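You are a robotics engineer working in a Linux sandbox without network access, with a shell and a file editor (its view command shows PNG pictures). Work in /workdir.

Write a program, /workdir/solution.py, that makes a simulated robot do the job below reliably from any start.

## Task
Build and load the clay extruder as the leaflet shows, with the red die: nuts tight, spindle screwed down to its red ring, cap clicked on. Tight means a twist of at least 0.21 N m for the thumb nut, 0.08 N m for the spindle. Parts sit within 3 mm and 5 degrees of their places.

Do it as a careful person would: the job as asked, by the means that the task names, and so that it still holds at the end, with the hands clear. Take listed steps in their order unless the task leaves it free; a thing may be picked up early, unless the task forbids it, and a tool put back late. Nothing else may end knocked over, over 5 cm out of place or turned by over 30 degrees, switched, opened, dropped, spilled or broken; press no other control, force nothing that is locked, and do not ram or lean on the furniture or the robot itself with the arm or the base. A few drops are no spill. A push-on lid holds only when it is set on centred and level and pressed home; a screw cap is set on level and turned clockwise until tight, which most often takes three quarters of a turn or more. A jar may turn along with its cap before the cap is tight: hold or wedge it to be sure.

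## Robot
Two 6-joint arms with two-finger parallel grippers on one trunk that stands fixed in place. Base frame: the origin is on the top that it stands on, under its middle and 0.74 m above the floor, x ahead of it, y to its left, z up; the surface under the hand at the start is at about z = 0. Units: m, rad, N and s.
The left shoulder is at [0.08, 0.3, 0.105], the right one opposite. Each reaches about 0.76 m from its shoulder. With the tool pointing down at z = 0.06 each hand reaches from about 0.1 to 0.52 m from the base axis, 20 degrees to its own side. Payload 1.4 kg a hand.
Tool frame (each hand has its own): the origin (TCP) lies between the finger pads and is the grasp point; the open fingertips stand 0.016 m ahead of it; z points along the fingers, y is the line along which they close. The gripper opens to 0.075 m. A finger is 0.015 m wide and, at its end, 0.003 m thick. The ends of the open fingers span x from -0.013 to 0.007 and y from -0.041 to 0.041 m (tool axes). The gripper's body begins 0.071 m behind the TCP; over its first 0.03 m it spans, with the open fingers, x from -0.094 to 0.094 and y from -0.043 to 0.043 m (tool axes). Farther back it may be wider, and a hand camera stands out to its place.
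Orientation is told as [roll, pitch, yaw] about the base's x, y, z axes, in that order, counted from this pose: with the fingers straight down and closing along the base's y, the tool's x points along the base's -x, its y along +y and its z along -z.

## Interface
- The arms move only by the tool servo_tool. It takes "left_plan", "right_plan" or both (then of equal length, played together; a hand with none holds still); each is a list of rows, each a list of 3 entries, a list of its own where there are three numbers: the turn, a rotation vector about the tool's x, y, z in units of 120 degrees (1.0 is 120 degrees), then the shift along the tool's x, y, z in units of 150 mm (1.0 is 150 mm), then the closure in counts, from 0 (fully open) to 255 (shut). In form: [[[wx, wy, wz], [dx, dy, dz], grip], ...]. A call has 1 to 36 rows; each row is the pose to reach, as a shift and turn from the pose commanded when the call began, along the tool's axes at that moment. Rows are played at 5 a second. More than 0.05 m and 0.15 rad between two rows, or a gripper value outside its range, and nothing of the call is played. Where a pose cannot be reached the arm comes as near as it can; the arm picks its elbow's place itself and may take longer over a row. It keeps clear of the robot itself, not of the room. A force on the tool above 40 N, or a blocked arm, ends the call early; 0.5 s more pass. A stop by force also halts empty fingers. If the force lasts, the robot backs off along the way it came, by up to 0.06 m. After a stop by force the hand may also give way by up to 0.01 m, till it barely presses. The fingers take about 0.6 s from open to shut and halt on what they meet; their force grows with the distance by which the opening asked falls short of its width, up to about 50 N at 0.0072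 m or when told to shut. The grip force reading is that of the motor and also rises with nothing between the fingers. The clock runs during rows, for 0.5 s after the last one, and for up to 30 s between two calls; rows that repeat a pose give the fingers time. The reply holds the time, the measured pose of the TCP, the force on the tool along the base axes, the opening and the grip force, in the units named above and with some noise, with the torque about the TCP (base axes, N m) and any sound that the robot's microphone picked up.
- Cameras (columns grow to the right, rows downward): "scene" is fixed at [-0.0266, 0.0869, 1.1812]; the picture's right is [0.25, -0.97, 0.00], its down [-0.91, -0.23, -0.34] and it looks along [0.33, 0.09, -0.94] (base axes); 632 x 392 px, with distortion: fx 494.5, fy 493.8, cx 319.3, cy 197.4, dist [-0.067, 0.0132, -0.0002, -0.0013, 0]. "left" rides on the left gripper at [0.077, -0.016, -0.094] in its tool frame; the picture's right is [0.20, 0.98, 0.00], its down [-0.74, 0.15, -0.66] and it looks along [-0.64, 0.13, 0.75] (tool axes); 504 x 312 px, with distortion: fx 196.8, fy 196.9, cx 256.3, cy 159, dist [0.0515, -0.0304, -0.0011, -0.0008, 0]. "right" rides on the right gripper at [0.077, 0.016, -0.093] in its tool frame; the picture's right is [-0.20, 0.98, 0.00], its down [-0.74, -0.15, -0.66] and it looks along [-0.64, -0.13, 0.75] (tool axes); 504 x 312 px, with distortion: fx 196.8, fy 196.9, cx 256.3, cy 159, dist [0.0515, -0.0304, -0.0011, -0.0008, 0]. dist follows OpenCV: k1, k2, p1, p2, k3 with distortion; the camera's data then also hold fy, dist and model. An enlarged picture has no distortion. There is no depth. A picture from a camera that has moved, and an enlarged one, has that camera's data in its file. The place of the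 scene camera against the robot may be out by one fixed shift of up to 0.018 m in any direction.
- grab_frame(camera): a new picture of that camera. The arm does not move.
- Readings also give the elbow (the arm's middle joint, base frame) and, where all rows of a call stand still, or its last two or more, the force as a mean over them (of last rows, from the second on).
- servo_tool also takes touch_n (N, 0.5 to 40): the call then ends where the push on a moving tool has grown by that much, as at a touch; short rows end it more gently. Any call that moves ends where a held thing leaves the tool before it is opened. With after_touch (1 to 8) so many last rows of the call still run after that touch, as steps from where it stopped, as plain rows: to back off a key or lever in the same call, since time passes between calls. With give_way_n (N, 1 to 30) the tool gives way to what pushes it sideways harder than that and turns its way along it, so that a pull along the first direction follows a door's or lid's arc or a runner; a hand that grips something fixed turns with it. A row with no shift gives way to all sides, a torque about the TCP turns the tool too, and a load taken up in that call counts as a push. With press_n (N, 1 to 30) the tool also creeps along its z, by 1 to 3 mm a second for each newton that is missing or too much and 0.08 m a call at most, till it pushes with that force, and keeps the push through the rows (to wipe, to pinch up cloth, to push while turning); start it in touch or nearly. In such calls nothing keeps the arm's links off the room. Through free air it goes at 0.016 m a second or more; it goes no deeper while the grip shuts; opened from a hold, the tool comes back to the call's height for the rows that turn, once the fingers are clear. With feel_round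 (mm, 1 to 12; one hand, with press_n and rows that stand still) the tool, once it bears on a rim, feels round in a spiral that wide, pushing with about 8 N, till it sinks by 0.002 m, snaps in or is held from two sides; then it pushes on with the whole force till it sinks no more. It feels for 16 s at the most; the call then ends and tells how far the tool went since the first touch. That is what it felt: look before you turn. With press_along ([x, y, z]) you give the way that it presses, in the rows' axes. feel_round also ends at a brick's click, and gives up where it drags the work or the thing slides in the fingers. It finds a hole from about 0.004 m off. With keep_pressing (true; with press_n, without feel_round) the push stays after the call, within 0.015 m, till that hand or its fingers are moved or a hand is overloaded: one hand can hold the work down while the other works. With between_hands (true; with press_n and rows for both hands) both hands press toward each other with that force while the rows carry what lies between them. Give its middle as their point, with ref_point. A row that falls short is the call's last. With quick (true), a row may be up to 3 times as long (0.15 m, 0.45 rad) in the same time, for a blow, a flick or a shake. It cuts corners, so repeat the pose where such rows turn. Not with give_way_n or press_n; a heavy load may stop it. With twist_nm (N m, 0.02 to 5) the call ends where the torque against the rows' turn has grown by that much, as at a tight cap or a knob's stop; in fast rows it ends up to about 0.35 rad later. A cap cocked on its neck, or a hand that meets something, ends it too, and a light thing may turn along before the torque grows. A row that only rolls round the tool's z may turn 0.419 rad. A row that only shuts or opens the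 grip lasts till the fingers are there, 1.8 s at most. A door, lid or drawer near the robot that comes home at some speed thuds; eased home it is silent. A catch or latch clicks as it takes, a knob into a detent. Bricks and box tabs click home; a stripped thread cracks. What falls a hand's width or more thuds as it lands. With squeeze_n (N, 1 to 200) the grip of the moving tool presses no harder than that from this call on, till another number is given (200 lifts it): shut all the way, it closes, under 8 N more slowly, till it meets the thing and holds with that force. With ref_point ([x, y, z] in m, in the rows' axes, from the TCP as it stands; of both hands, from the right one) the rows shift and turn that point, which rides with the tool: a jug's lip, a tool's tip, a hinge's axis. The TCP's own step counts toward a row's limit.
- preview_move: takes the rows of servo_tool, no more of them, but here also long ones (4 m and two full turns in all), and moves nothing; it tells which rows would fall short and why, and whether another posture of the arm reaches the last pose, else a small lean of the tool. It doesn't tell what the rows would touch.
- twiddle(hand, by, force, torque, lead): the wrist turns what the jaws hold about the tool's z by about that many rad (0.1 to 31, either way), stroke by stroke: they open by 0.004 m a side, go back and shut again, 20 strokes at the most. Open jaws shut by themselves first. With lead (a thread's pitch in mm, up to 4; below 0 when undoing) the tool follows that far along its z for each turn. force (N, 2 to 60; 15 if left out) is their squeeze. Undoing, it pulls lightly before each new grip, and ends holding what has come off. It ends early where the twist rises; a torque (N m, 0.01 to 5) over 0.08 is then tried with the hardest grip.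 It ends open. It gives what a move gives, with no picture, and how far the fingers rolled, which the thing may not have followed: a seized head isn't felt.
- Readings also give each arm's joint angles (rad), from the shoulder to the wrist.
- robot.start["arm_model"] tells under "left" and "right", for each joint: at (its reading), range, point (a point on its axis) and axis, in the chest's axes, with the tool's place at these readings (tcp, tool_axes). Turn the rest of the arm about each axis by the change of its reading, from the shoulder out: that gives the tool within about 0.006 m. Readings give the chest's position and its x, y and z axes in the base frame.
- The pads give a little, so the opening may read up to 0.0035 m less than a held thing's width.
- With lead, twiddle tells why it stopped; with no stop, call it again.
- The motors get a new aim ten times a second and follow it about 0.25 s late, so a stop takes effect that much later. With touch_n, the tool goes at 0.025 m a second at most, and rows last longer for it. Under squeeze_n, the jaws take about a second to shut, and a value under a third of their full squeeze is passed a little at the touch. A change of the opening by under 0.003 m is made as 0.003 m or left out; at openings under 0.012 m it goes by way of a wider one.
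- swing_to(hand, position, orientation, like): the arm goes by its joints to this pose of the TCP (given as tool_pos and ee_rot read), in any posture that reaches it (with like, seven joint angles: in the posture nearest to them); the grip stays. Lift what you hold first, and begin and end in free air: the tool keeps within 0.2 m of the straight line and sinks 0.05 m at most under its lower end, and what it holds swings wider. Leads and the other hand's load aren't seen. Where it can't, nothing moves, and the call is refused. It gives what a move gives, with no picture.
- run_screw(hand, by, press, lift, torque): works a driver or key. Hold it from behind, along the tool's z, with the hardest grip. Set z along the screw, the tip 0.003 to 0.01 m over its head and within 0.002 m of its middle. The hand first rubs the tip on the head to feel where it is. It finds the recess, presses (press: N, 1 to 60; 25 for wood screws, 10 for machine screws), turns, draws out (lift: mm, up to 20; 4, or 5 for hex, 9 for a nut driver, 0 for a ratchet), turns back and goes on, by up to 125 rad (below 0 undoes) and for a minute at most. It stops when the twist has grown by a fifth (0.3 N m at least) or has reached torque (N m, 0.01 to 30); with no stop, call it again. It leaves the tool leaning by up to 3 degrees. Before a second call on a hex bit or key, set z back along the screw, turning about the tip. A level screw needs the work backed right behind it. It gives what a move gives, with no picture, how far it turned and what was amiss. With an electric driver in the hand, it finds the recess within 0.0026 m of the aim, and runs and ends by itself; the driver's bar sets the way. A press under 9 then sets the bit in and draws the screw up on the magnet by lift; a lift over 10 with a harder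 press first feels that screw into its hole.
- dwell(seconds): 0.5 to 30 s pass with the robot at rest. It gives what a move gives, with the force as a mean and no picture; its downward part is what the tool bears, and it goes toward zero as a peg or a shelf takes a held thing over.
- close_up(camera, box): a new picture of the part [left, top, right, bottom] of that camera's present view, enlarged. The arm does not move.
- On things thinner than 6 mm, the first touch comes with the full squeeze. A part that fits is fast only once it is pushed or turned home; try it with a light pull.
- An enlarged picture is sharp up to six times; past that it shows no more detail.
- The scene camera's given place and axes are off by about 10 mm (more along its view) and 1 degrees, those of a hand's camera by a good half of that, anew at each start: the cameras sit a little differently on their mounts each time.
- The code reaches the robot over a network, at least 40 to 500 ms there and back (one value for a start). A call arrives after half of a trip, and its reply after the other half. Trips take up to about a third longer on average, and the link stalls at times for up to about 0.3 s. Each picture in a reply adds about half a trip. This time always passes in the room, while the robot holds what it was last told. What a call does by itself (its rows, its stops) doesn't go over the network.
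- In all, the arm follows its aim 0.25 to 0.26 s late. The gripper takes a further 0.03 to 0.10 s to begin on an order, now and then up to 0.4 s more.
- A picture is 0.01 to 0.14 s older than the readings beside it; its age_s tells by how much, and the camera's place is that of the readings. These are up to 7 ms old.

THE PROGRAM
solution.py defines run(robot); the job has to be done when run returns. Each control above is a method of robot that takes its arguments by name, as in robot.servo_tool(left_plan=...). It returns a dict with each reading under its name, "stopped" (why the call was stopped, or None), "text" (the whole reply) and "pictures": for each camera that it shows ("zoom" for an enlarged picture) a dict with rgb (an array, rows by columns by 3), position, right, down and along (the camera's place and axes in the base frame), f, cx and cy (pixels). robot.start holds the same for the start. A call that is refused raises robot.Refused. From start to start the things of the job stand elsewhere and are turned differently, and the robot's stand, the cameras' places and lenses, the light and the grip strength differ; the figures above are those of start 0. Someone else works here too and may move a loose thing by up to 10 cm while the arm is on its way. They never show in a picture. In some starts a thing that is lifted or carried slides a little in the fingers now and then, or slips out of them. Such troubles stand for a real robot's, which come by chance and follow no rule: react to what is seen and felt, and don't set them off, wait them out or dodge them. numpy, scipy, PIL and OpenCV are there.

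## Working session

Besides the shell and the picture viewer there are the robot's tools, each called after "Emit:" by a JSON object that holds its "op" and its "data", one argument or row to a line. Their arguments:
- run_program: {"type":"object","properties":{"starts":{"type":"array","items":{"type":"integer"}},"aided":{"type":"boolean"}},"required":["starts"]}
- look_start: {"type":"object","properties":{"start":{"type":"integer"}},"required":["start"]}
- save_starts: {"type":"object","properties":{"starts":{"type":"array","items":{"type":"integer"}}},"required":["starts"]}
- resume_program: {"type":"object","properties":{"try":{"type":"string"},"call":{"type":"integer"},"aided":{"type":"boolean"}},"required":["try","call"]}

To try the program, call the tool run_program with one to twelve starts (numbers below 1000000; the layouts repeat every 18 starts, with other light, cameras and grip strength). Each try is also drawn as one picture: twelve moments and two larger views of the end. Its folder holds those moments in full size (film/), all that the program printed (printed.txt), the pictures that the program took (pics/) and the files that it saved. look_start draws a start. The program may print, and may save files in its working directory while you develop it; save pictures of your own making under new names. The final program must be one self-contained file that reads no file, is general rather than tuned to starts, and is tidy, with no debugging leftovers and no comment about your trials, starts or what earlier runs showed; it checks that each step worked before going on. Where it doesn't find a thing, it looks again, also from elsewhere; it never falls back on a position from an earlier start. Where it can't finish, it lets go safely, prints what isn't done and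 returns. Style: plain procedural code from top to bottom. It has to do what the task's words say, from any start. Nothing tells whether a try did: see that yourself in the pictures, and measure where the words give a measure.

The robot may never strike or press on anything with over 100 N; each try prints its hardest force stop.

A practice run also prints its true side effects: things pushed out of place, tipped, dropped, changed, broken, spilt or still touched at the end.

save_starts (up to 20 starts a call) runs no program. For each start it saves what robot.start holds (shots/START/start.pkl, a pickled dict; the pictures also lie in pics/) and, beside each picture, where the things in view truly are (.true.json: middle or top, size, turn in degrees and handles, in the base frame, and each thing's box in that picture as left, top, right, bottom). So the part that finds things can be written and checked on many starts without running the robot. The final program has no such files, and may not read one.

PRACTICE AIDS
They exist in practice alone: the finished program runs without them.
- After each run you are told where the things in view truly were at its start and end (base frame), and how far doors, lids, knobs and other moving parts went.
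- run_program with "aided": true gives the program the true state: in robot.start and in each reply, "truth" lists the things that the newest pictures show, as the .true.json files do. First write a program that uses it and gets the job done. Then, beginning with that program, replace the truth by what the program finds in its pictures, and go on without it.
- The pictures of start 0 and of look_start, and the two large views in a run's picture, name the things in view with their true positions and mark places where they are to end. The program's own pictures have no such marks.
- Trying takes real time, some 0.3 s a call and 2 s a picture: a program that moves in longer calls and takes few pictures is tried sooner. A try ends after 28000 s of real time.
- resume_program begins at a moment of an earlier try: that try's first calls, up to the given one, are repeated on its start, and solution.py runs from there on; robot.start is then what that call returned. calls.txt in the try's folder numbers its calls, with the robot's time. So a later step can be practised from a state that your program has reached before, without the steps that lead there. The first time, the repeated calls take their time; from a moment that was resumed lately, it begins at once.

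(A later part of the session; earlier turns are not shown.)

```bash
cd /workdir && cat src/9_grasp.py src/A_handle.py
```

```text
# ---------------------------------------------------------------- choosing how to hold a part

# width between the fingers, height of the contact and of the fingertips (mm); squeeze (N); leans that suit the seat (degrees)
GRIPS = dict(die=(45, 12.8, 9.3, 45, (-14, -12, -10)), barrel=(57, 80, 75, 45, range(4, 33, 4)),
             slug=(42, 24, 18, 4, range(0, 37, 4)), piston=(22, 27, 21, 30, range(0, 37, 4)),
             crosshead=(32, 7, 1.5, 45, range(-28, 29, 4)), nut=(30, 11, 4, 40, range(30, 43, 4)),
             spindle=(28, 65, 55, 45, range(44, 61, 4)),
             handle=(28, 12.5, 7.5, 40, range(32, 53, 4)), cap=(22, 10, 4, 40, range(28, 49, 4)))
GRIPS.update({'tipped barrel': (57, 48, 38, 45), 'tipped slug': (42, 17, 7, 4), 'tipped piston': (22, 27, 17, 30),
              'tipped nut': (30, 11, 3, 40), 'tipped cap': (22, 10, 3, 40)})
# Flat faces by which a lying part can be drawn out of a tight place: width, height, the fingertips' distance from the axis (mm)
FACES = {'spindle': (14, 65, 7.5), 'tipped slug': (30, 15, -5), 'tipped nut': (16, 8, -5), 'tipped cap': (17, 8.5, -4)}
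ALL_ROUND, BOTH_WAYS = np.radians(np.arange(-180, 180, 15)), np.array([0, np.pi])
# The directions in which the fingers may close on a part, on the table and at its seat, where they are not free.
TABLE_YAWS = dict(dict.fromkeys(TIPPED, np.add.outer(BOTH_WAYS, np.radians([0, -14, 14, -28, 28])).ravel()),
                  spindle=np.add.outer(BOTH_WAYS, np.radians([0, -8, 8, -16, 16])).ravel(),
                  die=BOTH_WAYS, crosshead=BOTH_WAYS, handle=BOTH_WAYS)
SEAT_YAWS = dict(die=BOTH_WAYS, barrel=BOTH_WAYS, crosshead=BOTH_WAYS, handle=np.radians([-46, 46]))
# How far above its seat a part is still free, and how far above it the straight way down begins.
FREE = dict(die=(.007, .11), barrel=(.009, .03), slug=(.016, .031), piston=(.022, .034), crosshead=(.009, .012),
            nut=(.011, .022), spindle=(.008, .019), handle=(.032, .04), cap=(.012, .02))
ROOM = .012


def grip_pose(kind, yaw, lean):
    """The tool's pose on a part, in the part's frame, for one yaw or an array of them."""
    _, contact, tip = np.array(GRIPS[kind][:3]) / 1000
    overlap = contact - tip if kind in LYING else (contact - tip - .006 * abs(np.sin(lean))) / np.cos(lean)
    return shift(z=contact) @ spin(2, yaw) @ spin(1, -lean) @ DOWNWARD @ shift(z=overlap - .016)


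def open_gap(kind):
    """The gap for going down over a part; at the die the fingertips are to land on the flange."""
    return GRIPS[kind][0] / 1000 + (.007 if kind == 'die' else .016)


def hover_back(kind):
    """How far back along its axis the tool stands to look at a part before it takes it."""
    return .026 + (height_of(kind) - GRIPS[kind][2] / 1000 if kind not in LYING else .026)


def ease(arm, paths, gap, obstacles):
    """For paths of tool poses, how much room they leave in the worst place, up to ROOM; joint limits count too."""
    joints = joints_for(arm, paths)
    score = np.minimum(leeway(arm, joints).min(1) * .1 - .003, ROOM)
    reached = score > 0
    if reached.any():
        room = clearance(arm, joints[reached].reshape(-1, 6), tool_balls(arm, gap), obstacles, floor=-.008)
        score[reached] = np.minimum(score[reached], room.reshape(reached.sum(), -1).min(1))
    return score


def pick_ease(arm, kind, tools, obstacles):
    """The ease of taking a part with the tool at each of these poses."""
    back = hover_back(kind)
    paths = np.stack([tools @ shift(z=-back), tools @ shift(z=-back / 2), tools, shift(z=.028) @ tools], 1)
    score = ease(arm, paths, open_gap(kind), obstacles) - .001 * abs(np.nan_to_num(joints_for(arm, tools)[:, 4:])).sum(1)
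    return np.where(leeway(arm, joints_for(arm, paths)).min(1) > .03, score, -1)


def best_pick(arm, thing, lean):
    """The easiest yaw at which to take a thing with this lean, after its ease."""
    kind = thing['kind']
    yaws = TABLE_YAWS.get(kind, ALL_ROUND)
    score = pick_ease(arm, kind, thing['pose'] @ grip_pose(kind, yaws, lean), in_the_way(arm, thing))
    score -= .01 * abs(wrapped(yaws, np.pi)) * (kind in LYING)
    return score.max(), yaws[score.argmax()]


def best_seat(arm, thing, seat, lean):
    """The easiest yaw at which to bring a thing to its seat with this lean, after its ease."""
    kind, obstacles = thing['kind'], in_the_way(arm, thing)
    yaws = SEAT_YAWS.get(kind, ALL_ROUND)
    tools = seat @ grip_pose(kind, yaws, lean)
    paths = np.stack([shift(z=FREE[kind][0]) @ tools, shift(z=.004) @ tools], 1)
    score = ease(arm, paths, GRIPS[kind][0] / 1000 - .006, obstacles)
    score -= .002 * abs(np.nan_to_num(joints_for(arm, tools)[:, 4:])).sum(1)
    return score.max(), yaws[score.argmax()]


def choose_grip(arm, thing, seat):
    """The lean and yaw for taking a thing, and the yaw at its seat, that suit both places best. None if none does."""
    choices, leans = [], np.radians(GRIPS[thing['kind']][4])
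    seats = [best_seat(arm, thing, seat, lean) for lean in leans]
    for lean, (giving, seat_yaw) in zip(leans, seats):
        taking, yaw = best_pick(arm, thing, lean)
        if taking > .002 and giving >= min(0, max(seats)[0]):
            choices.append((min(taking, giving) + .3 * max(taking, giving) - .004 * abs(lean), lean, yaw, seat_yaw))
    return max(choices)[1:] if choices else None


def free_spots(arm, kind, but=None):
    """Poses on bare table, clear of the other things, at which a part may be laid down."""
    reach = norm(arm['bare'][:, :2] - arm['foot'][:2, 3], axis=1)
    spots, lying = arm['bare'][(reach > .15) & (reach < .46) & (arm['bare'][:, 0] > .04)], LYING.get(kind, np.eye(4))
    bare = np.zeros(GRID.shape[:2], np.uint8)
    bare[cells_of(arm['bare'][:, :2])] = 1
    room = cv2.distanceTransform(cv2.dilate(bare, np.ones((11, 11))), cv2.DIST_L2, 3)[cells_of(spots[:, :2])] * CELL + .03
    room = np.min([room] + [distance_to(solids, pose, spots + [0, 0, .003]) for solids, pose in in_the_way(arm, but)], 0)
    room -= norm(apply(lying, corners(SHAPES[kind]))[:, :2], axis=1).max()
    spots = spots[room > min(.03, np.sort(room)[-10:].min() - 1e-6)]
    return np.array([shift(*spot) @ spin(2, yaw) @ lying for spot in arm['dice'].permutation(spots)[:40]
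                     for yaw in ALL_ROUND[::2]])


def either_end_up(kind):
    """The turns that leave a part as it is: a tipped barrel or slug may be stood on either end."""
    flip = shift(z=height_of(kind)) @ spin(1, np.pi)
    return [np.eye(4), flip] if kind in ('tipped barrel', 'tipped slug') else [np.eye(4)]


def leaning_grips(kind, leans):
    """Tool poses on a part, with these leans in degrees either way, and by how much each is less good than a plain one."""
    places = [(0, TABLE_YAWS.get(kind, ALL_ROUND) if kind != 'die' else ALL_ROUND)]
    if kind == 'crosshead':
        places += [(x, BOTH_WAYS) for x in (-.036, -.018, .018, .036)]
    elif kind == 'handle':
        places += [(0, BOTH_WAYS + skew) for skew in (-.5, -.25, .25, .5)]
        places += [(x, BOTH_WAYS + skew) for x in (-.052, .052) for skew in (-.35, 0, .35)]
    leans = np.radians(np.union1d(leans, np.negative(leans)))
    return [(flip @ shift(x) @ grip, .04 * abs(x) + .002 * abs(wrapped(yaw, np.pi)) * (kind in SYMMETRY)) for x, yaws in places
            for lean in leans for yaw, grip in zip(yaws, grip_pose(kind, yaws, lean)) for flip in either_end_up(kind)]


def face_grips(kind):
    """Tool poses on the flat faces of a lying part, and by how much each is less good than a plain one."""
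    _, middle, short = np.array(FACES[kind]) / 1000
    return [(shift(z=middle) @ spin(1, tilt) @ spin(2, lean) @ spin(1, np.pi / 2) @ spin(2, yaw) @ shift(z=-.016 - short), .005)
            for tilt in (0, .14) for lean in np.radians(np.arange(-54, 55, 9)) for yaw in BOTH_WAYS + np.pi / 2]


def best_move(arm, thing, grips, spots, onward, count):
    """The ease, grip and spot of the best move of a thing, of so many grips; onward is the ease of going on from each spot."""
    kind, obstacles, choices = thing['kind'], in_the_way(arm, thing), []
    grips, costs = map(np.array, zip(*grips))
    taking = pick_ease(arm, kind, thing['pose'] @ grips, obstacles)
    for i in np.argsort(costs - taking)[:count:count // 6]:
        laying = pick_ease(arm, kind, spots @ grips[i], obstacles)
        spot = np.minimum(laying, onward).argmax()
        worse, better = sorted([taking[i], np.minimum(laying, onward)[spot]])
        choices.append((worse + .3 * better - costs[i], min(taking[i], laying[spot]), i, spot))
    _, room, i, spot = max(choices)
    return room, grips[i], spots[spot]


def choose_standing(arm, thing):
    """The ease, grip and spot for standing a tipped part up."""
    kind = thing['kind']
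    spots = np.vstack([free_spots(arm, upright(kind), thing) @ flip for flip in either_end_up(kind)])
    return best_move(arm, thing, leaning_grips(kind, range(34, 59, 4)), spots, ROOM, 11)


def choose_detour(arm, thing, seat=None):
    """The ease, grip and spot for moving a thing as it lies; with a seat, to where it can be taken for that."""
    kind, obstacles = thing['kind'], in_the_way(arm, thing)
    spots, onward = free_spots(arm, kind, thing), ROOM
    grips = leaning_grips(kind, range(46, 119, 6) if kind in LYING else range(0, 67, 6))
    if seat is not None:
        leans = [(ROOM, lean) for lean in (-.8, .8)] if kind in TIPPED else sorted(
            ((best_seat(arm, thing, seat, lean)[0], lean) for lean in np.radians(GRIPS[kind][4])), reverse=True)[:6:2]
        onward = np.max([np.minimum(giving + .004, pick_ease(arm, kind, spots @ grip_pose(kind, yaw, lean), obstacles))
                         for giving, lean in leans for yaw in BOTH_WAYS], 0)
    return best_move(arm, thing, grips + (face_grips(kind) if kind in FACES else []), spots, onward, 12)


def choose_move(arm, thing, seat):
    """What to move, with which grip and where to, for a thing that cannot go straight to its seat: itself or a neighbour."""
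    moves = [choose_standing(arm, thing)] if thing['kind'] in TIPPED else []
    if not moves or moves[0][0] < .004:
        moves.append(choose_detour(arm, thing, seat))
    room, grip, spot = max(moves, key=lambda move: move[0] + .002 * (move is moves[0]))
    if room < .003:
        neighbours = [(distance_to(SHAPES[other['kind']], other['pose'], middle_of(thing)), i, other)
                      for i, other in enumerate(loose(arm)) if other['kind'] in GRIPS and other is not thing]
        for _, _, other in sorted(neighbour for neighbour in neighbours if neighbour[0] < .08):
            aside = choose_detour(arm, other)
            if aside[0] > room + .002:
                return other, *aside[1:]
    if room < -.003:
        raise Setback(f'the {thing["kind"]} lies where the fingers cannot take it')
    return thing, grip, spot
# ---------------------------------------------------------------- taking a part from the table

def loose(arm, kind=None):
    return [thing for thing in arm['things'] if not thing.get('seated') and thing['kind'] not in ('stand', 'leaflet')
            and kind in (None, upright(thing['kind']))]


def seated(arm, kind):
    return [thing for thing in arm['things'] if thing.get('seated') and thing['kind'] == kind]


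def list_seated(arm, kind, seat):
    arm['things'].append(dict(kind=kind, pose=seat, seated=True))
    return arm['things'][-1]


def is_listed(arm, thing):
    return any(other is thing for other in arm['things'])


def forget(arm, thing):
    arm['things'] = [other for other in arm['things'] if other is not thing]


def doubt_place(arm, thing):
    if is_listed(arm, thing):
        forget(arm, thing)
        arm['doubted'].append(thing)


def point_camera(arm, point, near, far):
    """Points the open hand at a point from this range of distances, with a clear view. Returns whether it could."""
    way, lean, roll, back = arm['dice'].uniform([-np.pi, 0, -np.pi, near], [np.pi, 1.05, np.pi, far], (6000, 4)).T
    tools = shift(*point) @ spin(2, way) @ spin(1, -lean) @ spin(2, roll) @ DOWNWARD
    tools[:, :3, 3] -= back[:, None] * tools[:, :3, 2]
    tools = tools[leeway(arm, joints_for(arm, tools)) > .08][:500]
    if not len(tools):
        return False
    joints, sights = joints_for(arm, tools), (tools @ mount_of(arm))[:, :3, 3] - point
    lines = point + np.linspace(.15, 1, 12)[:, None, None] * sights
    beside = np.min([distance_to(solids, pose, lines) for solids, pose in in_the_way(arm) + [(MAST, np.eye(4))]], 0)
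    slant = np.arccos(sights[:, 2] / norm(sights, axis=1))
    cost = abs(joints[:, 4:]).sum(1) + 5 * norm(sights, axis=1) + 5 * np.maximum(slant - .8, 0)
    cost += 30 * np.maximum(.04 - beside, 0).sum(0)
    room = clearance(arm, joints, tool_balls(arm, .075), in_the_way(arm), floor=.07)
    best = np.argmax(np.minimum(room, .035) - .003 * cost - (room < .012))
    if room[best] >= .012:
        travel(arm, joints[best])
        set_gap(arm, .075)
    return room[best] >= .012


def overlook(arm, point):
    """Looks at a place on the table from well above everything, and checks what lies round it."""
    if point_camera(arm, np.r_[point[:2], .03], .11, .2):
        for thing in loose(arm):
            if norm((middle_of(thing) - point)[:2]) < .16:
                check(arm, thing, .012)
        scan(arm, arm['hand'])


def check(arm, thing, doubt, give=0.):
    """Measures a loose thing anew, and doubts it if it is plainly not there. Returns whether its place can be relied on."""
    pose, quality = measure(arm, arm['hand'], thing['kind'], thing['pose'], doubt, thing, give)
    if quality > SEEN:
        thing['pose'] = pose
    elif thing.get('faint') and not quality < SEEN / 5:
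        return True
    elif quality <= SEEN:
        doubt_place(arm, thing)
    return quality > SEEN


def search(arm, kind, count=1):
    """A loose part of this kind, once so many are listed: found by the scene camera, else by the hand camera."""
    def lacking():
        return len(loose(arm, kind)) < count

    if lacking():
        scan(arm, arm['hand'])
    for swing in (1.9, 0):
        if lacking():
            travel(arm, parked(arm, swing))
            scan(arm, 'scene')
    for reach, angles in ((.36, (0, .6, -.6, 1.2, -1.2)), (.17, (-1, 0, 1)), (.55, (.9, .45, 0, -.45, -.9))):
        for angle in angles:
            if lacking():
                overlook(arm, apply(arm['foot'] @ spin(2, angle), [reach, 0, 0]) + arm['dice'].uniform(-.04, .04, 3))
    if lacking():
        arm['fallen'].add(kind)
        raise Setback(f'the {kind} is not to be found')
    return loose(arm, kind)[0]


def is_holding(arm):
    """Whether the fingers' gap suits the held part; the handle is narrower at its knobs."""
    kind = arm['held']['kind']
    width = (FACES if kind in FACES and abs(arm['held']['pose'][1, 2]) > .7 else GRIPS)[kind][0] / 1000
    return -.006 - .008 * (kind == 'handle') < reading(arm, 'finger_gap') - width < .003


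def measure_held(arm):
    """Measures how the part sits between the fingers."""
    held, tool = arm['held'], tool_now(arm)
    if not is_holding(arm):
        raise Setback(f'the {held["kind"]} is no longer between the fingers')
    shape, guess = SHAPES[held['kind']], tool @ held['pose']
    view = look(arm, arm['hand'], apply(guess, corners(shape)), .008)
    axes = np.kron(np.eye(2), tool[:3, :3])
    spread = axes @ np.diag(np.square([.003, .001, .003, .015, .04 if held['kind'] in LYING else .08, .015])) @ axes.T
    others, pivot, fits = in_view(arm, arm['hand']), apply(tool, [0, 0, .011]), []
    for slide, swung in [(0, swung) for swung in (0, -.15, .15, -.3, .3)] + SLIDES * (held['kind'] in LONG):
        start = nudged(guess @ shift(slide), np.r_[0, 0, 0, swung * tool[:3, 1]], pivot)
        found = fit(view, shape, start, spread, others, .006, pivot)
        fits.append(fit(dict(view, lenient=.6), shape, found['pose'], spread, others, pivot=pivot))
        if fits[-1]['score'] > .75:
            break
    found = max(fits, key=lambda found: found['score'] + .08 * (found is fits[0]))
    if found['score'] > .6:
        held['pose'] = inverse(tool) @ found['pose']


def grasp(arm, thing, grip):
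    """Goes over a thing, looks again and takes it with the tool at this pose on it. Returns False if it is not where it was."""
    kind, expected = thing['kind'], thing['pose']
    set_gap(arm, open_gap(kind))
    travel(arm, joints_for(arm, expected @ grip @ shift(z=-hover_back(kind))))
    if not check(arm, thing, .008, .003):
        doubt_place(arm, thing)
        return False
    if kind not in TABLE_YAWS:
        thing['pose'] = thing['pose'] @ spin(2, heading(inverse(thing['pose']) @ expected))
    if norm((thing['pose'] - expected)[:3, 3]) > .008 or norm(rotvec(inverse(expected) @ thing['pose'])) > .2:
        return False
    goal = thing['pose'] @ grip
    glide(arm, goal @ shift(z=-hover_back(kind) + .02))
    settle(arm, goal @ shift(z=-hover_back(kind) + .02), .002)
    glide(arm, goal)
    settle(arm, goal, .001, 5)
    set_gap(arm, 0, squeeze_n=GRIPS[kind][3])
    arm['held'] = dict(kind=kind, pose=inverse(tool_now(arm)) @ thing['pose'])
    if not is_holding(arm):
        arm['barred'] = arm['barred'][-2:] + [joints_now(arm)]
        doubt_place(arm, thing)
        let_go(arm, open_gap(kind), hover_back(kind))
        raise Setback(f'the fingers have missed the {kind}')
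    forget(arm, thing)
    glide(arm, shift(z=.025) @ tool_now(arm))
    measure_held(arm)
    return True


def let_go(arm, gap, back):
    """Opens the fingers and draws them back along the tool's axis."""
    arm['held'] = None
    set_gap(arm, gap)
    glide(arm, tool_now(arm) @ shift(z=-back))


def lay_down(arm, goal):
    """Lays the held part on the table, with the tool at this pose."""
    kind = arm['held']['kind']
    goal = shift(z=-apply(goal @ arm['held']['pose'], corners(SHAPES[kind]))[:, 2].min()) @ goal
    travel(arm, joints_for(arm, shift(z=.025) @ goal))
    glide(arm, shift(z=.004) @ goal)
    glide(arm, shift(z=-.001) @ goal)
    pose = tool_now(arm) @ arm['held']['pose']
    laid = dict(kind=upright(kind) if abs(pose[2, 2]) > .7 else kind, pose=pose)
    yaw = np.arctan2(*pose[1::-1, 2]) if laid['kind'] in LYING else heading(pose)
    laid['pose'] = shift(*middle_of(laid)[:2]) @ spin(2, yaw) @ LYING.get(laid['kind'], np.eye(4))
    let_go(arm, open_gap(kind), hover_back(kind))
    arm['things'].insert(0, laid)
    check(arm, laid, .008)


def put_aside(arm):
    """Lays the held part on a free spot of the table."""
    kind, spots = arm['held']['kind'], free_spots(arm, arm['held']['kind'])
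    tools = np.vstack([spots @ spin(2, yaw) @ inverse(arm['held']['pose']) for yaw in BOTH_WAYS])
    lay_down(arm, tools[pick_ease(arm, kind, tools, in_the_way(arm)).argmax()])


def take(arm, kind, seat):
    """Takes a part of this kind so that it can go to the seat. Returns the yaw that it is to have there."""
    thing = None
    for _ in range(8):
        last, thing = thing, search(arm, kind)
        if thing is not last:
            overlook(arm, middle_of(thing))
        if not is_listed(arm, thing):
            continue
        choice = thing['kind'] not in TIPPED and choose_grip(arm, thing, seat)
        if choice:
            lean, yaw, seat_yaw = choice
            if grasp(arm, thing, grip_pose(kind, yaw, lean)):
                arm['held']['pose'] = arm['held']['pose'] @ spin(2, yaw)
                return seat_yaw
        else:
            thing, grip, spot = choose_move(arm, thing, seat)
            if grasp(arm, thing, grip):
                lay_down(arm, spot @ grip)
    raise Setback(f'the {kind} could not be taken')


# ---------------------------------------------------------------- setting a part in its place

# Where a part is tried round its measured place: along the camera's line of sight, where the measure is weakest, and across it.
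NUDGES = sorted(((along, across) for along in np.arange(-3, 4) * .0015 for across in np.arange(-2, 3) * .0012),
                key=lambda nudge: np.hypot(nudge[0] / 2.2, nudge[1]))[:19]


def seen_shift(arm, guide, point):
    """By how much the hand camera sees a seated thing away from its listed place, at this point."""
    shape = SHAPES[guide['kind']]
    view = look(arm, arm['hand'], [point], .085 if guide['kind'] in ('stand', 'crosshead') else .045) or look(arm, arm['hand'])
    others = in_view(arm, arm['hand'], guide)
    if arm['held']:
        others.append((SHAPES[arm['held']['kind']], tool_now(arm) @ arm['held']['pose']))
    found = fit(view, shape, guide['pose'], [.002, .002, .001, .003, .003, .005], others, search=.004, pivot=point)
    return np.clip(found['change'][:3], -.002, .002) if found['score'] > .5 else np.zeros(3)


def bring(arm, seat, guide):
    """Carries the held part over its seat and measures it, and the guide if any. Returns the tool's pose that seats it."""
    kind = arm['held']['kind']
    travel(arm, joints_for(arm, leaned(arm, shift(z=FREE[kind][1]) @ seat @ inverse(arm['held']['pose']))))
    measure_held(arm)
    plumb(arm, seat @ inverse(arm['held']['pose']), FREE[kind][1], FREE[kind][0] + .004)
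    measure_held(arm)
    correction = seen_shift(arm, guide, seat[:3, 3]) if guide else np.zeros(3)
    return shift(*correction) @ seat @ inverse(arm['held']['pose'])


def lower(arm, goal):
    """Lowers the held part from where it is free to the goal; where it catches, it is lifted and tried beside."""
    kind, foot = arm['held']['kind'], arm['held']['pose'][:3, 3]
    free, sight = FREE[kind][0], apply(goal, foot) - (goal @ mount_of(arm))[:3, 3]
    heights = np.linspace(free, -.002, int(free / .009) + 2)[1:]

    def height_now():
        return apply(tool_now(arm), foot)[2] - apply(goal, foot)[2]

    def sinks(x, y, height, extra=0.):
        glide(arm, leaned(arm, shift(x, y, height - extra) @ goal, foot), .004)
        return height_now() < max(height + .003, .001 if kind in THREADS else .002)

    for along, across in NUDGES:
        x, y = spin(2, np.arctan2(sight[1], sight[0]))[:2, :2] @ [along + .0012 * (kind in THREADS), across]
        above = leaned(arm, shift(x, y, free) @ goal, foot)
        glide(arm, above)
        settle(arm, above)
        if kind in THREADS and height_now() < free / 2:
            return  # the thread has caught it
        if all(sinks(x, y, height) or sinks(x, y, height, .002) for height in heights):
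            return
    raise Setback(f'the {kind} does not go in')


def leave(arm):
    """Lets go of the held part where it is and lifts the fingers clear of it."""
    kind, arm['held'] = arm['held']['kind'], None
    clear = height_of(kind) - GRIPS[kind][2] / 1000 + .008
    set_gap(arm, reading(arm, 'finger_gap') + .006)
    rise(arm, clear)
    if FREE[kind][1] > clear + .03:
        set_gap(arm, .03)
        rise(arm, FREE[kind][1] - clear)


def inspect(arm, thing, seat):
    """Measures a listed part that should be at this seat. Returns its pose and the share of its outline that fits."""
    kind, shape, others = thing['kind'], SHAPES[thing['kind']], in_view(arm, arm['hand'], thing)
    view = look(arm, arm['hand'], apply(seat, corners(shape)), .02) or look(arm, arm['hand'])
    spread = [.001, .001, .006, .05, .05, .03 if kind in SYMMETRY else .001]
    fits = [fit(view, shape, shift(z=z) @ seat, spread, others) for z in (0, .006, .012, -.006)]
    fits = [fit(dict(view, lenient=.6), shape, found['pose'], spread, others) for found in fits]
    return max(fits, key=lambda found: found['score'])
```

```bash
cd /workdir && cat src/B_screw.py src/C_job.py
```

```text
# ---------------------------------------------------------------- screwing

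# pitch (m), how far the part goes down its thread (m), the twist that ends a stroke (N m), squeeze (N)
THREADS = dict(nut=(.00125, .007, .35, 60), spindle=(.00175, .011, .27, 50))
TIGHT = dict(nut=.5, spindle=.35)  # the twist that the job asks, with room for the joints' friction (N m)


def stroke_yaws(arm, axis, grip):
    """The widest clear run of yaws through which the hand can turn the held part on this axis, clockwise."""
    yaws = np.radians(np.arange(120, -121, -4))
    tools = axis @ spin(2, yaws) @ grip
    gap, depth = GRIPS[arm['held']['kind']][0] / 1000 + .012, THREADS[arm['held']['kind']][1]
    clear = ease(arm, np.stack([shift(z=z) @ tools for z in (.01, -.001 - depth)], 1), gap, in_the_way(arm)) > 0
    run = max(np.split(np.arange(len(yaws)), np.flatnonzero(~clear)), key=len)
    if len(run) < 12:
        raise Setback('there is no room to turn the hand')
    return yaws[run[clear[run]]]


def start_thread(arm, kind, seat, guide):
    """Takes a part, sets it on its thread above this seat and lists it there."""
    depth = THREADS[kind][1]
    axis = shift(*seat[:3, 3] + [0, 0, depth + .001])
    take(arm, kind, axis)
    fingers = inverse(arm['held']['pose'])[:3, 2]
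    grip = grip_pose(kind, 0, np.arctan2(fingers[0], -fingers[2]))  # for each new grip, however the part slides in this one
    yaws = stroke_yaws(arm, axis, grip)
    goal = bring(arm, axis @ spin(2, yaws[0]), guide)
    lower(arm, goal)
    axis[2, 3] = (goal @ arm['held']['pose'])[2, 3] - .001
    arm['thread'] = list_seated(arm, kind, axis)
    arm['thread'].update(end=axis[2, 3] - depth, yaws=yaws, grip=grip)


def stroke(arm, thread):
    """Turns the held part down its thread. Returns the angle turned and why the stroke ended early, if it did."""
    (pitch, _, twist, _), yaws = THREADS[thread['kind']], thread['yaws']
    poses = np.array([shift(z=pitch * (yaw - yaws[0]) / 2 / np.pi) @ thread['pose'] @ spin(2, yaw) for yaw in yaws])
    tools = [leaned(arm, tool, arm['held']['pose'][:3, 3]) for tool in poses @ inverse(arm['held']['pose'])]
    stopped = follow(arm, aims_for(arm, tools), push=1, twist_nm=twist)
    turned = yaws[0] - heading(tool_now(arm) @ arm['held']['pose'])
    thread['pose'][2, 3] = max(thread['pose'][2, 3] - pitch * turned / 2 / np.pi, thread['end'])
    return turned, stopped


def regrip(arm, thread):
    """Opens the fingers, brings the hand to where its strokes begin, from round or above the thread, and grips again."""
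    kind, axis, grip, first = thread['kind'], thread['pose'], thread['grip'], thread['yaws'][0]
    start, gap = axis @ spin(2, first) @ grip, GRIPS[kind][0] / 1000 + .012
    if arm['held']:
        arm['held'] = None
        set_gap(arm, gap)
        follow(arm, aims_for(arm, axis @ spin(2, np.linspace(heading(tool_now(arm) @ inverse(grip)), first, 16)) @ grip))
    else:
        set_gap(arm, gap)
        travel(arm, joints_for(arm, leaned(arm, shift(z=hover_back(kind)) @ start)))
        plumb(arm, start, hover_back(kind), 0)
    settle(arm, start, .0015)
    set_gap(arm, 0, squeeze_n=THREADS[kind][3])
    arm['held'] = dict(kind=kind, pose=inverse(grip))
    if is_holding(arm):
        return
    set_gap(arm, gap)
    rise(arm, hover_back(kind))
    if inspect(arm, thread, axis)['score'] > .6:
        arm['held'], thread['grip'] = None, shift(z=-.0015) @ grip
        raise Setback(f'the fingers have slid off the {kind}')
    forget(arm, thread)
    arm['thread'] = None
    raise Setback(f'the {kind} is not on its thread')


def is_tight(arm, thread):
    """Turns the held part slowly through a stroke and feels whether the twist rises well above what the job asks."""
    for aim in aims_for(arm, thread['pose'] @ spin(2, thread['yaws'][1::2]) @ thread['grip']):
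        stopped = play(arm, [aim] * 3)
        if reading(arm, 'torque')[2] > TIGHT[thread['kind']]:
            return True
        if stopped:
            break
    return False


def screw_down(arm, thread):
    """Turns a part past the end of its thread by count, and on until it is felt to be tight."""
    turns, stops = (thread['pose'][2, 3] - thread['end']) / THREADS[thread['kind']][0], 0
    if not arm['held']:
        regrip(arm, thread)
    while turns > -4:
        turned, stopped = stroke(arm, thread)
        turns, stops = turns - max(turned, .2) / 2 / np.pi, stops + 1 if stopped else 0
        regrip(arm, thread)
        if turns < -1 or stops > 3:
            if is_tight(arm, thread):
                return
            regrip(arm, thread)
    raise Setback(f'the {thread["kind"]} does not get tight')
# ---------------------------------------------------------------- the job

def get_ready(robot):
    """Swings both arms out of the scene camera's way, finds the things and returns the arm nearest to the stand."""
    arms = [new_arm(robot, hand) for hand in ('left', 'right')]
    survey = dict(arms[0])
    for arm in arms:
        rise(arm, .18)
    for swing in (1.9, 1.2, 0):
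        for arm in arms:
            follow(arm, divide(motors(arm), parked(arm, swing)))
        survey['reply'] = arms[1]['reply']
        scan(survey, 'scene')
        if not set(missing(survey)) - {'bag', 'block', 'green die', 'yellow die'}:
            break
    stands = [thing for thing in survey['things'] if thing['kind'] == 'stand']
    if not stands:
        raise Setback('the stand is not to be seen')
    stands[0]['pose'] = shift(*stands[0]['pose'][:3, 3]) @ spin(2, wrapped(heading(stands[0]['pose']), np.pi))
    arms.sort(key=lambda arm: norm(arm['foot'][:2, 3] - stands[0]['pose'][:2, 3]))
    follow(arms[1], divide(motors(arms[1]), parked(arms[1])))
    arms[0].update({name: survey[name] for name in ('things', 'bare', 'first view', 'changed')}, stand=stands[0])
    return arms[0]


def take_stock(arm):
    """Finds the parts that the scene camera has missed, while the stand is still bare."""
    for kind in FREE:
        search(arm, kind, COUNTS[kind])


def confirm(arm, thing, seat, tolerance=.005):
    """Checks by sight that a listed part is at its seat, if need be from a second place.

    The arm's sag is least known in its reach ahead, so the whole stand is moved part of the way to where the part is seen.
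    """
    kind = thing['kind']
    for again in (False, True):
        if again:
            point_camera(arm, apply(seat, [0, 0, height_of(kind)]), .06, .13)
        found = inspect(arm, thing, seat)
        above = found['pose'][2, 3] - seat[2, 3]
        if found['score'] > .65 and -.006 < above < tolerance and found['pose'][2, 2] > np.cos(.09):
            thing['pose'], ahead = seat, np.clip(found['pose'][0, 3] - seat[0, 3], -.004, .004)
            for other in arm['things']:
                if other.get('seated') or other is arm['stand']:
                    other['pose'] = shift(.35 * ahead) @ other['pose']
            return
    if thing is not arm['thread']:
        forget(arm, thing)
    elif found['score'] > .65:
        thing['pose'][2, 3] = thing['end'] + above
    raise Setback(f'the {kind} is not seen at its seat')


def insert(arm, kind, height, guide):
    """Takes a part and lowers it along the stand's middle to this height. Returns its seat and the tool's pose there."""
    seat = stand_of(arm) @ shift(z=height)
    seat = seat @ spin(2, take(arm, kind, seat))
    goal = bring(arm, seat, guide)
    lower(arm, goal)
    return seat, goal


def seat_die(arm):
    seat, _ = insert(arm, 'die', .052, arm['stand'])
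    leave(arm)
    confirm(arm, list_seated(arm, 'die', seat), seat)


def seat_barrel(arm):
    seat, _ = insert(arm, 'barrel', .062, arm['stand'])
    leave(arm)
    confirm(arm, list_seated(arm, 'barrel', seat), seat)


def bore_lightness(arm):
    """How light the barrel's mouth looks against its rim."""
    rings = [apply(stand_of(arm), [(r * np.cos(a), r * np.sin(a), .147) for a in ALL_ROUND]) for r in (.019, .026)]
    view = look(arm, arm['hand'], rings[1], .01) or look(arm, arm['hand'])
    bore, rim = np.median(sample(view['smooth'], pixels(view, np.array(rings))).mean(-1), 1)
    return bore / rim


def load_slug(arm):
    insert(arm, 'slug', .134, arm['stand'])
    leave(arm)
    if bore_lightness(arm) > .8:
        raise Setback('the slug has not gone down the barrel')
    list_seated(arm, 'slug', stand_of(arm) @ shift(z=.068 + .03 * len(seated(arm, 'slug'))))


def centre_slugs(arm):
    """The slugs come to rest anywhere in the bore; moved to and fro within its play, the barrel nudges them to the middle."""
    barrel, gap = seated(arm, 'barrel')[0], .066
    goal = stand_of(arm) @ shift(z=.062) @ grip_pose('barrel', 0, np.radians(40))
    set_gap(arm, gap)
    travel(arm, joints_for(arm, leaned(arm, shift(z=.03) @ goal)))
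    plumb(arm, goal, .03, 0)
    settle(arm, goal)
    set_gap(arm, 0, squeeze_n=GRIPS['barrel'][3])
    middle = tool_now(arm)
    for way in (.0034, 0), (0, .004):
        for share in (-1, 1, -.5, 0):
            settle(arm, shift(*np.multiply(way, share)) @ middle, .0005 + .0013 * abs(share), 3)
    set_gap(arm, gap)
    rise(arm, .02)
    found = inspect(arm, barrel, barrel['pose'])
    if found['score'] > .65 and found['pose'][2, 2] < np.cos(.06):
        raise Setback('the barrel stands cocked')


def seat_piston(arm):
    seat, _ = insert(arm, 'piston', .128, arm['stand'])
    leave(arm)
    if bore_lightness(arm) < .8:
        raise Setback('the piston is not level with the mouth of the barrel')
    list_seated(arm, 'piston', seat)


def seat_crosshead(arm):
    """The wrist cannot hold it level that high, so it is started on the studs with a lean and slides down when let go."""
    stand = stand_of(arm)
    yaw = take(arm, 'crosshead', stand @ shift(z=.19) @ spin(1, -.22) @ spin(2, np.pi / 2))
    held = arm['held']['pose']
    tool = leaned(arm, stand @ shift(z=.199) @ spin(2, np.pi / 2 + yaw) @ inverse(held), held[:3, 3])
    lower(arm, bring(arm, shift(z=-FREE['crosshead'][0]) @ tool @ held, arm['stand']))
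    leave(arm)
    seat = stand @ shift(z=.167) @ spin(2, np.pi / 2)
    confirm(arm, list_seated(arm, 'crosshead', seat), seat, .008)


def screw_in(arm, kind, seat):
    """Screws a part of this kind down to the seat; one that is already on its thread is gripped again there."""
    if not arm['thread']:
        start_thread(arm, kind, seat, seated(arm, 'crosshead')[0] if kind == 'spindle' else None)
    screw_down(arm, arm['thread'])


def fasten_nut(arm):
    first = all(nut is arm['thread'] for nut in seated(arm, 'nut'))
    seat = stand_of(arm) @ shift(0, POST if first else -POST, .181)
    screw_in(arm, 'nut', seat)
    leave(arm)
    confirm(arm, arm['thread'], seat, .003)
    arm['thread'] = None


def ring_height(arm):
    """How far above the crosshead the spindle's red ring ends."""
    crosshead = seated(arm, 'crosshead')[0]
    top = apply(crosshead['pose'], [0, 0, .014])
    top = top + seen_shift(arm, crosshead, top)
    view = look(arm, arm['hand'], [top], .025) or look(arm, arm['hand'])
    facing, heights = (view['pose'][:3, 3] - top) * [1, 1, 0], np.arange(-.004, .022, .00025)
    tints = sample(view['tint'], pixels(view, top + .006 * facing / norm(facing) + heights[:, None] * [0, 0, 1])[None])[0]
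    return heights[tints[:, 0] > TINTS['red'][0] / 2].max(initial=-np.inf)


def fasten_spindle(arm):
    seat = stand_of(arm) @ shift(z=.1655)
    screw_in(arm, 'spindle', seat)
    ring = ring_height(arm)
    if not -.002 < ring < .0068:
        arm['thread']['pose'][2, 3] = arm['thread']['end'] + max(ring - .0025, 0)
        raise Setback('the red ring of the spindle is not at the crosshead')
    leave(arm)
    arm['thread'] = None


def seat_handle(arm):
    seat, _ = insert(arm, 'handle', .2385, seated(arm, 'crosshead')[0])
    leave(arm)
    confirm(arm, list_seated(arm, 'handle', seat), seat)


def square_handle(arm):
    """Turns the handle in line with the crosshead: the open fingertips push its wings until both touch."""
    handle, square = seated(arm, 'handle')[0], stand_of(arm) @ shift(z=.2385) @ spin(2, np.pi / 2)
    fingertips = spin(1, -.63) @ DOWNWARD @ shift(.006, 0, -.016)
    back, near, touch = [stand_of(arm) @ shift(x, 0, .2435) @ fingertips for x in (-.06, -.02, -.0045)]
    travel(arm, joints_for(arm, back))
    set_gap(arm, .055)
    settle(arm, back, .0015)
    glide(arm, near, .004)
    glide(arm, touch, .002)
    settle(arm, touch, tries=2)
    glide(arm, near)
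    glide(arm, shift(z=.02) @ back)
    found, handle['pose'] = inspect(arm, handle, square), square
    if found['score'] < .5 or abs(wrapped(heading(found['pose']) - heading(square), np.pi)) > .07:
        raise Setback('the handle is not in line with the crosshead')


def click_cap(arm):
    seat, goal = insert(arm, 'cap', .258, seated(arm, 'crosshead')[0])
    arm['heard'] = ''
    for push in (8, 13, 18, 24, 30, 34):
        follow(arm, aims_for(arm, [goal]), push=push)
        if 'snap' in arm['heard'] or 'click' in arm['heard']:
            break
    else:
        follow(arm, aims_for(arm, [goal]), push=-5)
        if tool_now(arm)[2, 3] > goal[2, 3] + .005:
            raise Setback('the cap does not click on')
    glide(arm, goal)
    leave(arm)
    confirm(arm, list_seated(arm, 'cap', seat), shift(z=-.001) @ seat)


def recover(arm):
    """Frees the hand after a setback, and looks where a part that it has lost may have fallen."""
    held = arm['held']
    if held and arm['thread']:
        leave(arm)
    elif held and is_holding(arm):
        if norm((tool_now(arm) - stand_of(arm))[:2, 3]) < .08:
            rise(arm, FREE[held['kind']][1])
        put_aside(arm)
    elif held:
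        arm['held'] = None
        arm['fallen'].add(upright(held['kind']))
        arm['changed'][:] = False
        call(arm, 'dwell', seconds=2)
        overlook(arm, tool_now(arm)[:3, 3])


def attempt(arm, step, tries=8):
    """Carries out a step, again after each setback. Returns whether it worked."""
    arm['barred'] = []
    for number in range(tries):
        try:
            if number:
                recover(arm)
            step(arm)
            return True
        except Setback as setback:
            print(f'Setback: {setback}.')
    return False


STEPS = (('the red die', seat_die), ('the barrel', seat_barrel), ('the first slug', load_slug),
         ('the second slug', load_slug), ('the centring of the slugs', centre_slugs), ('the piston', seat_piston),
         ('the crosshead', seat_crosshead), ('the first nut', fasten_nut), ('the second nut', fasten_nut),
         ('the spindle', fasten_spindle), ('the handle', seat_handle), ('the turn of the handle', square_handle),
         ('the cap', click_cap))


def stand_back(arm):
    recover(arm)
    travel(arm, parked(arm, 1.2))


def open_hand(arm):
    set_gap(arm, .075)


def run(robot):
    try:
        arm = get_ready(robot)
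    except Setback as setback:
        print(f'Nothing is done: {setback}.')
        return
    undone = [name for name, _ in STEPS]
    if attempt(arm, calibrate):
        attempt(arm, take_stock, 1)
        for name, step in STEPS:
            if attempt(arm, step):
                undone.remove(name)
            elif step not in (centre_slugs, square_handle):
                break
    if not attempt(arm, stand_back, 2):
        attempt(arm, open_hand, 1)
    print('Not done: ' + ', '.join(undone) + '.' if undone else 'The extruder is built and loaded.')
```

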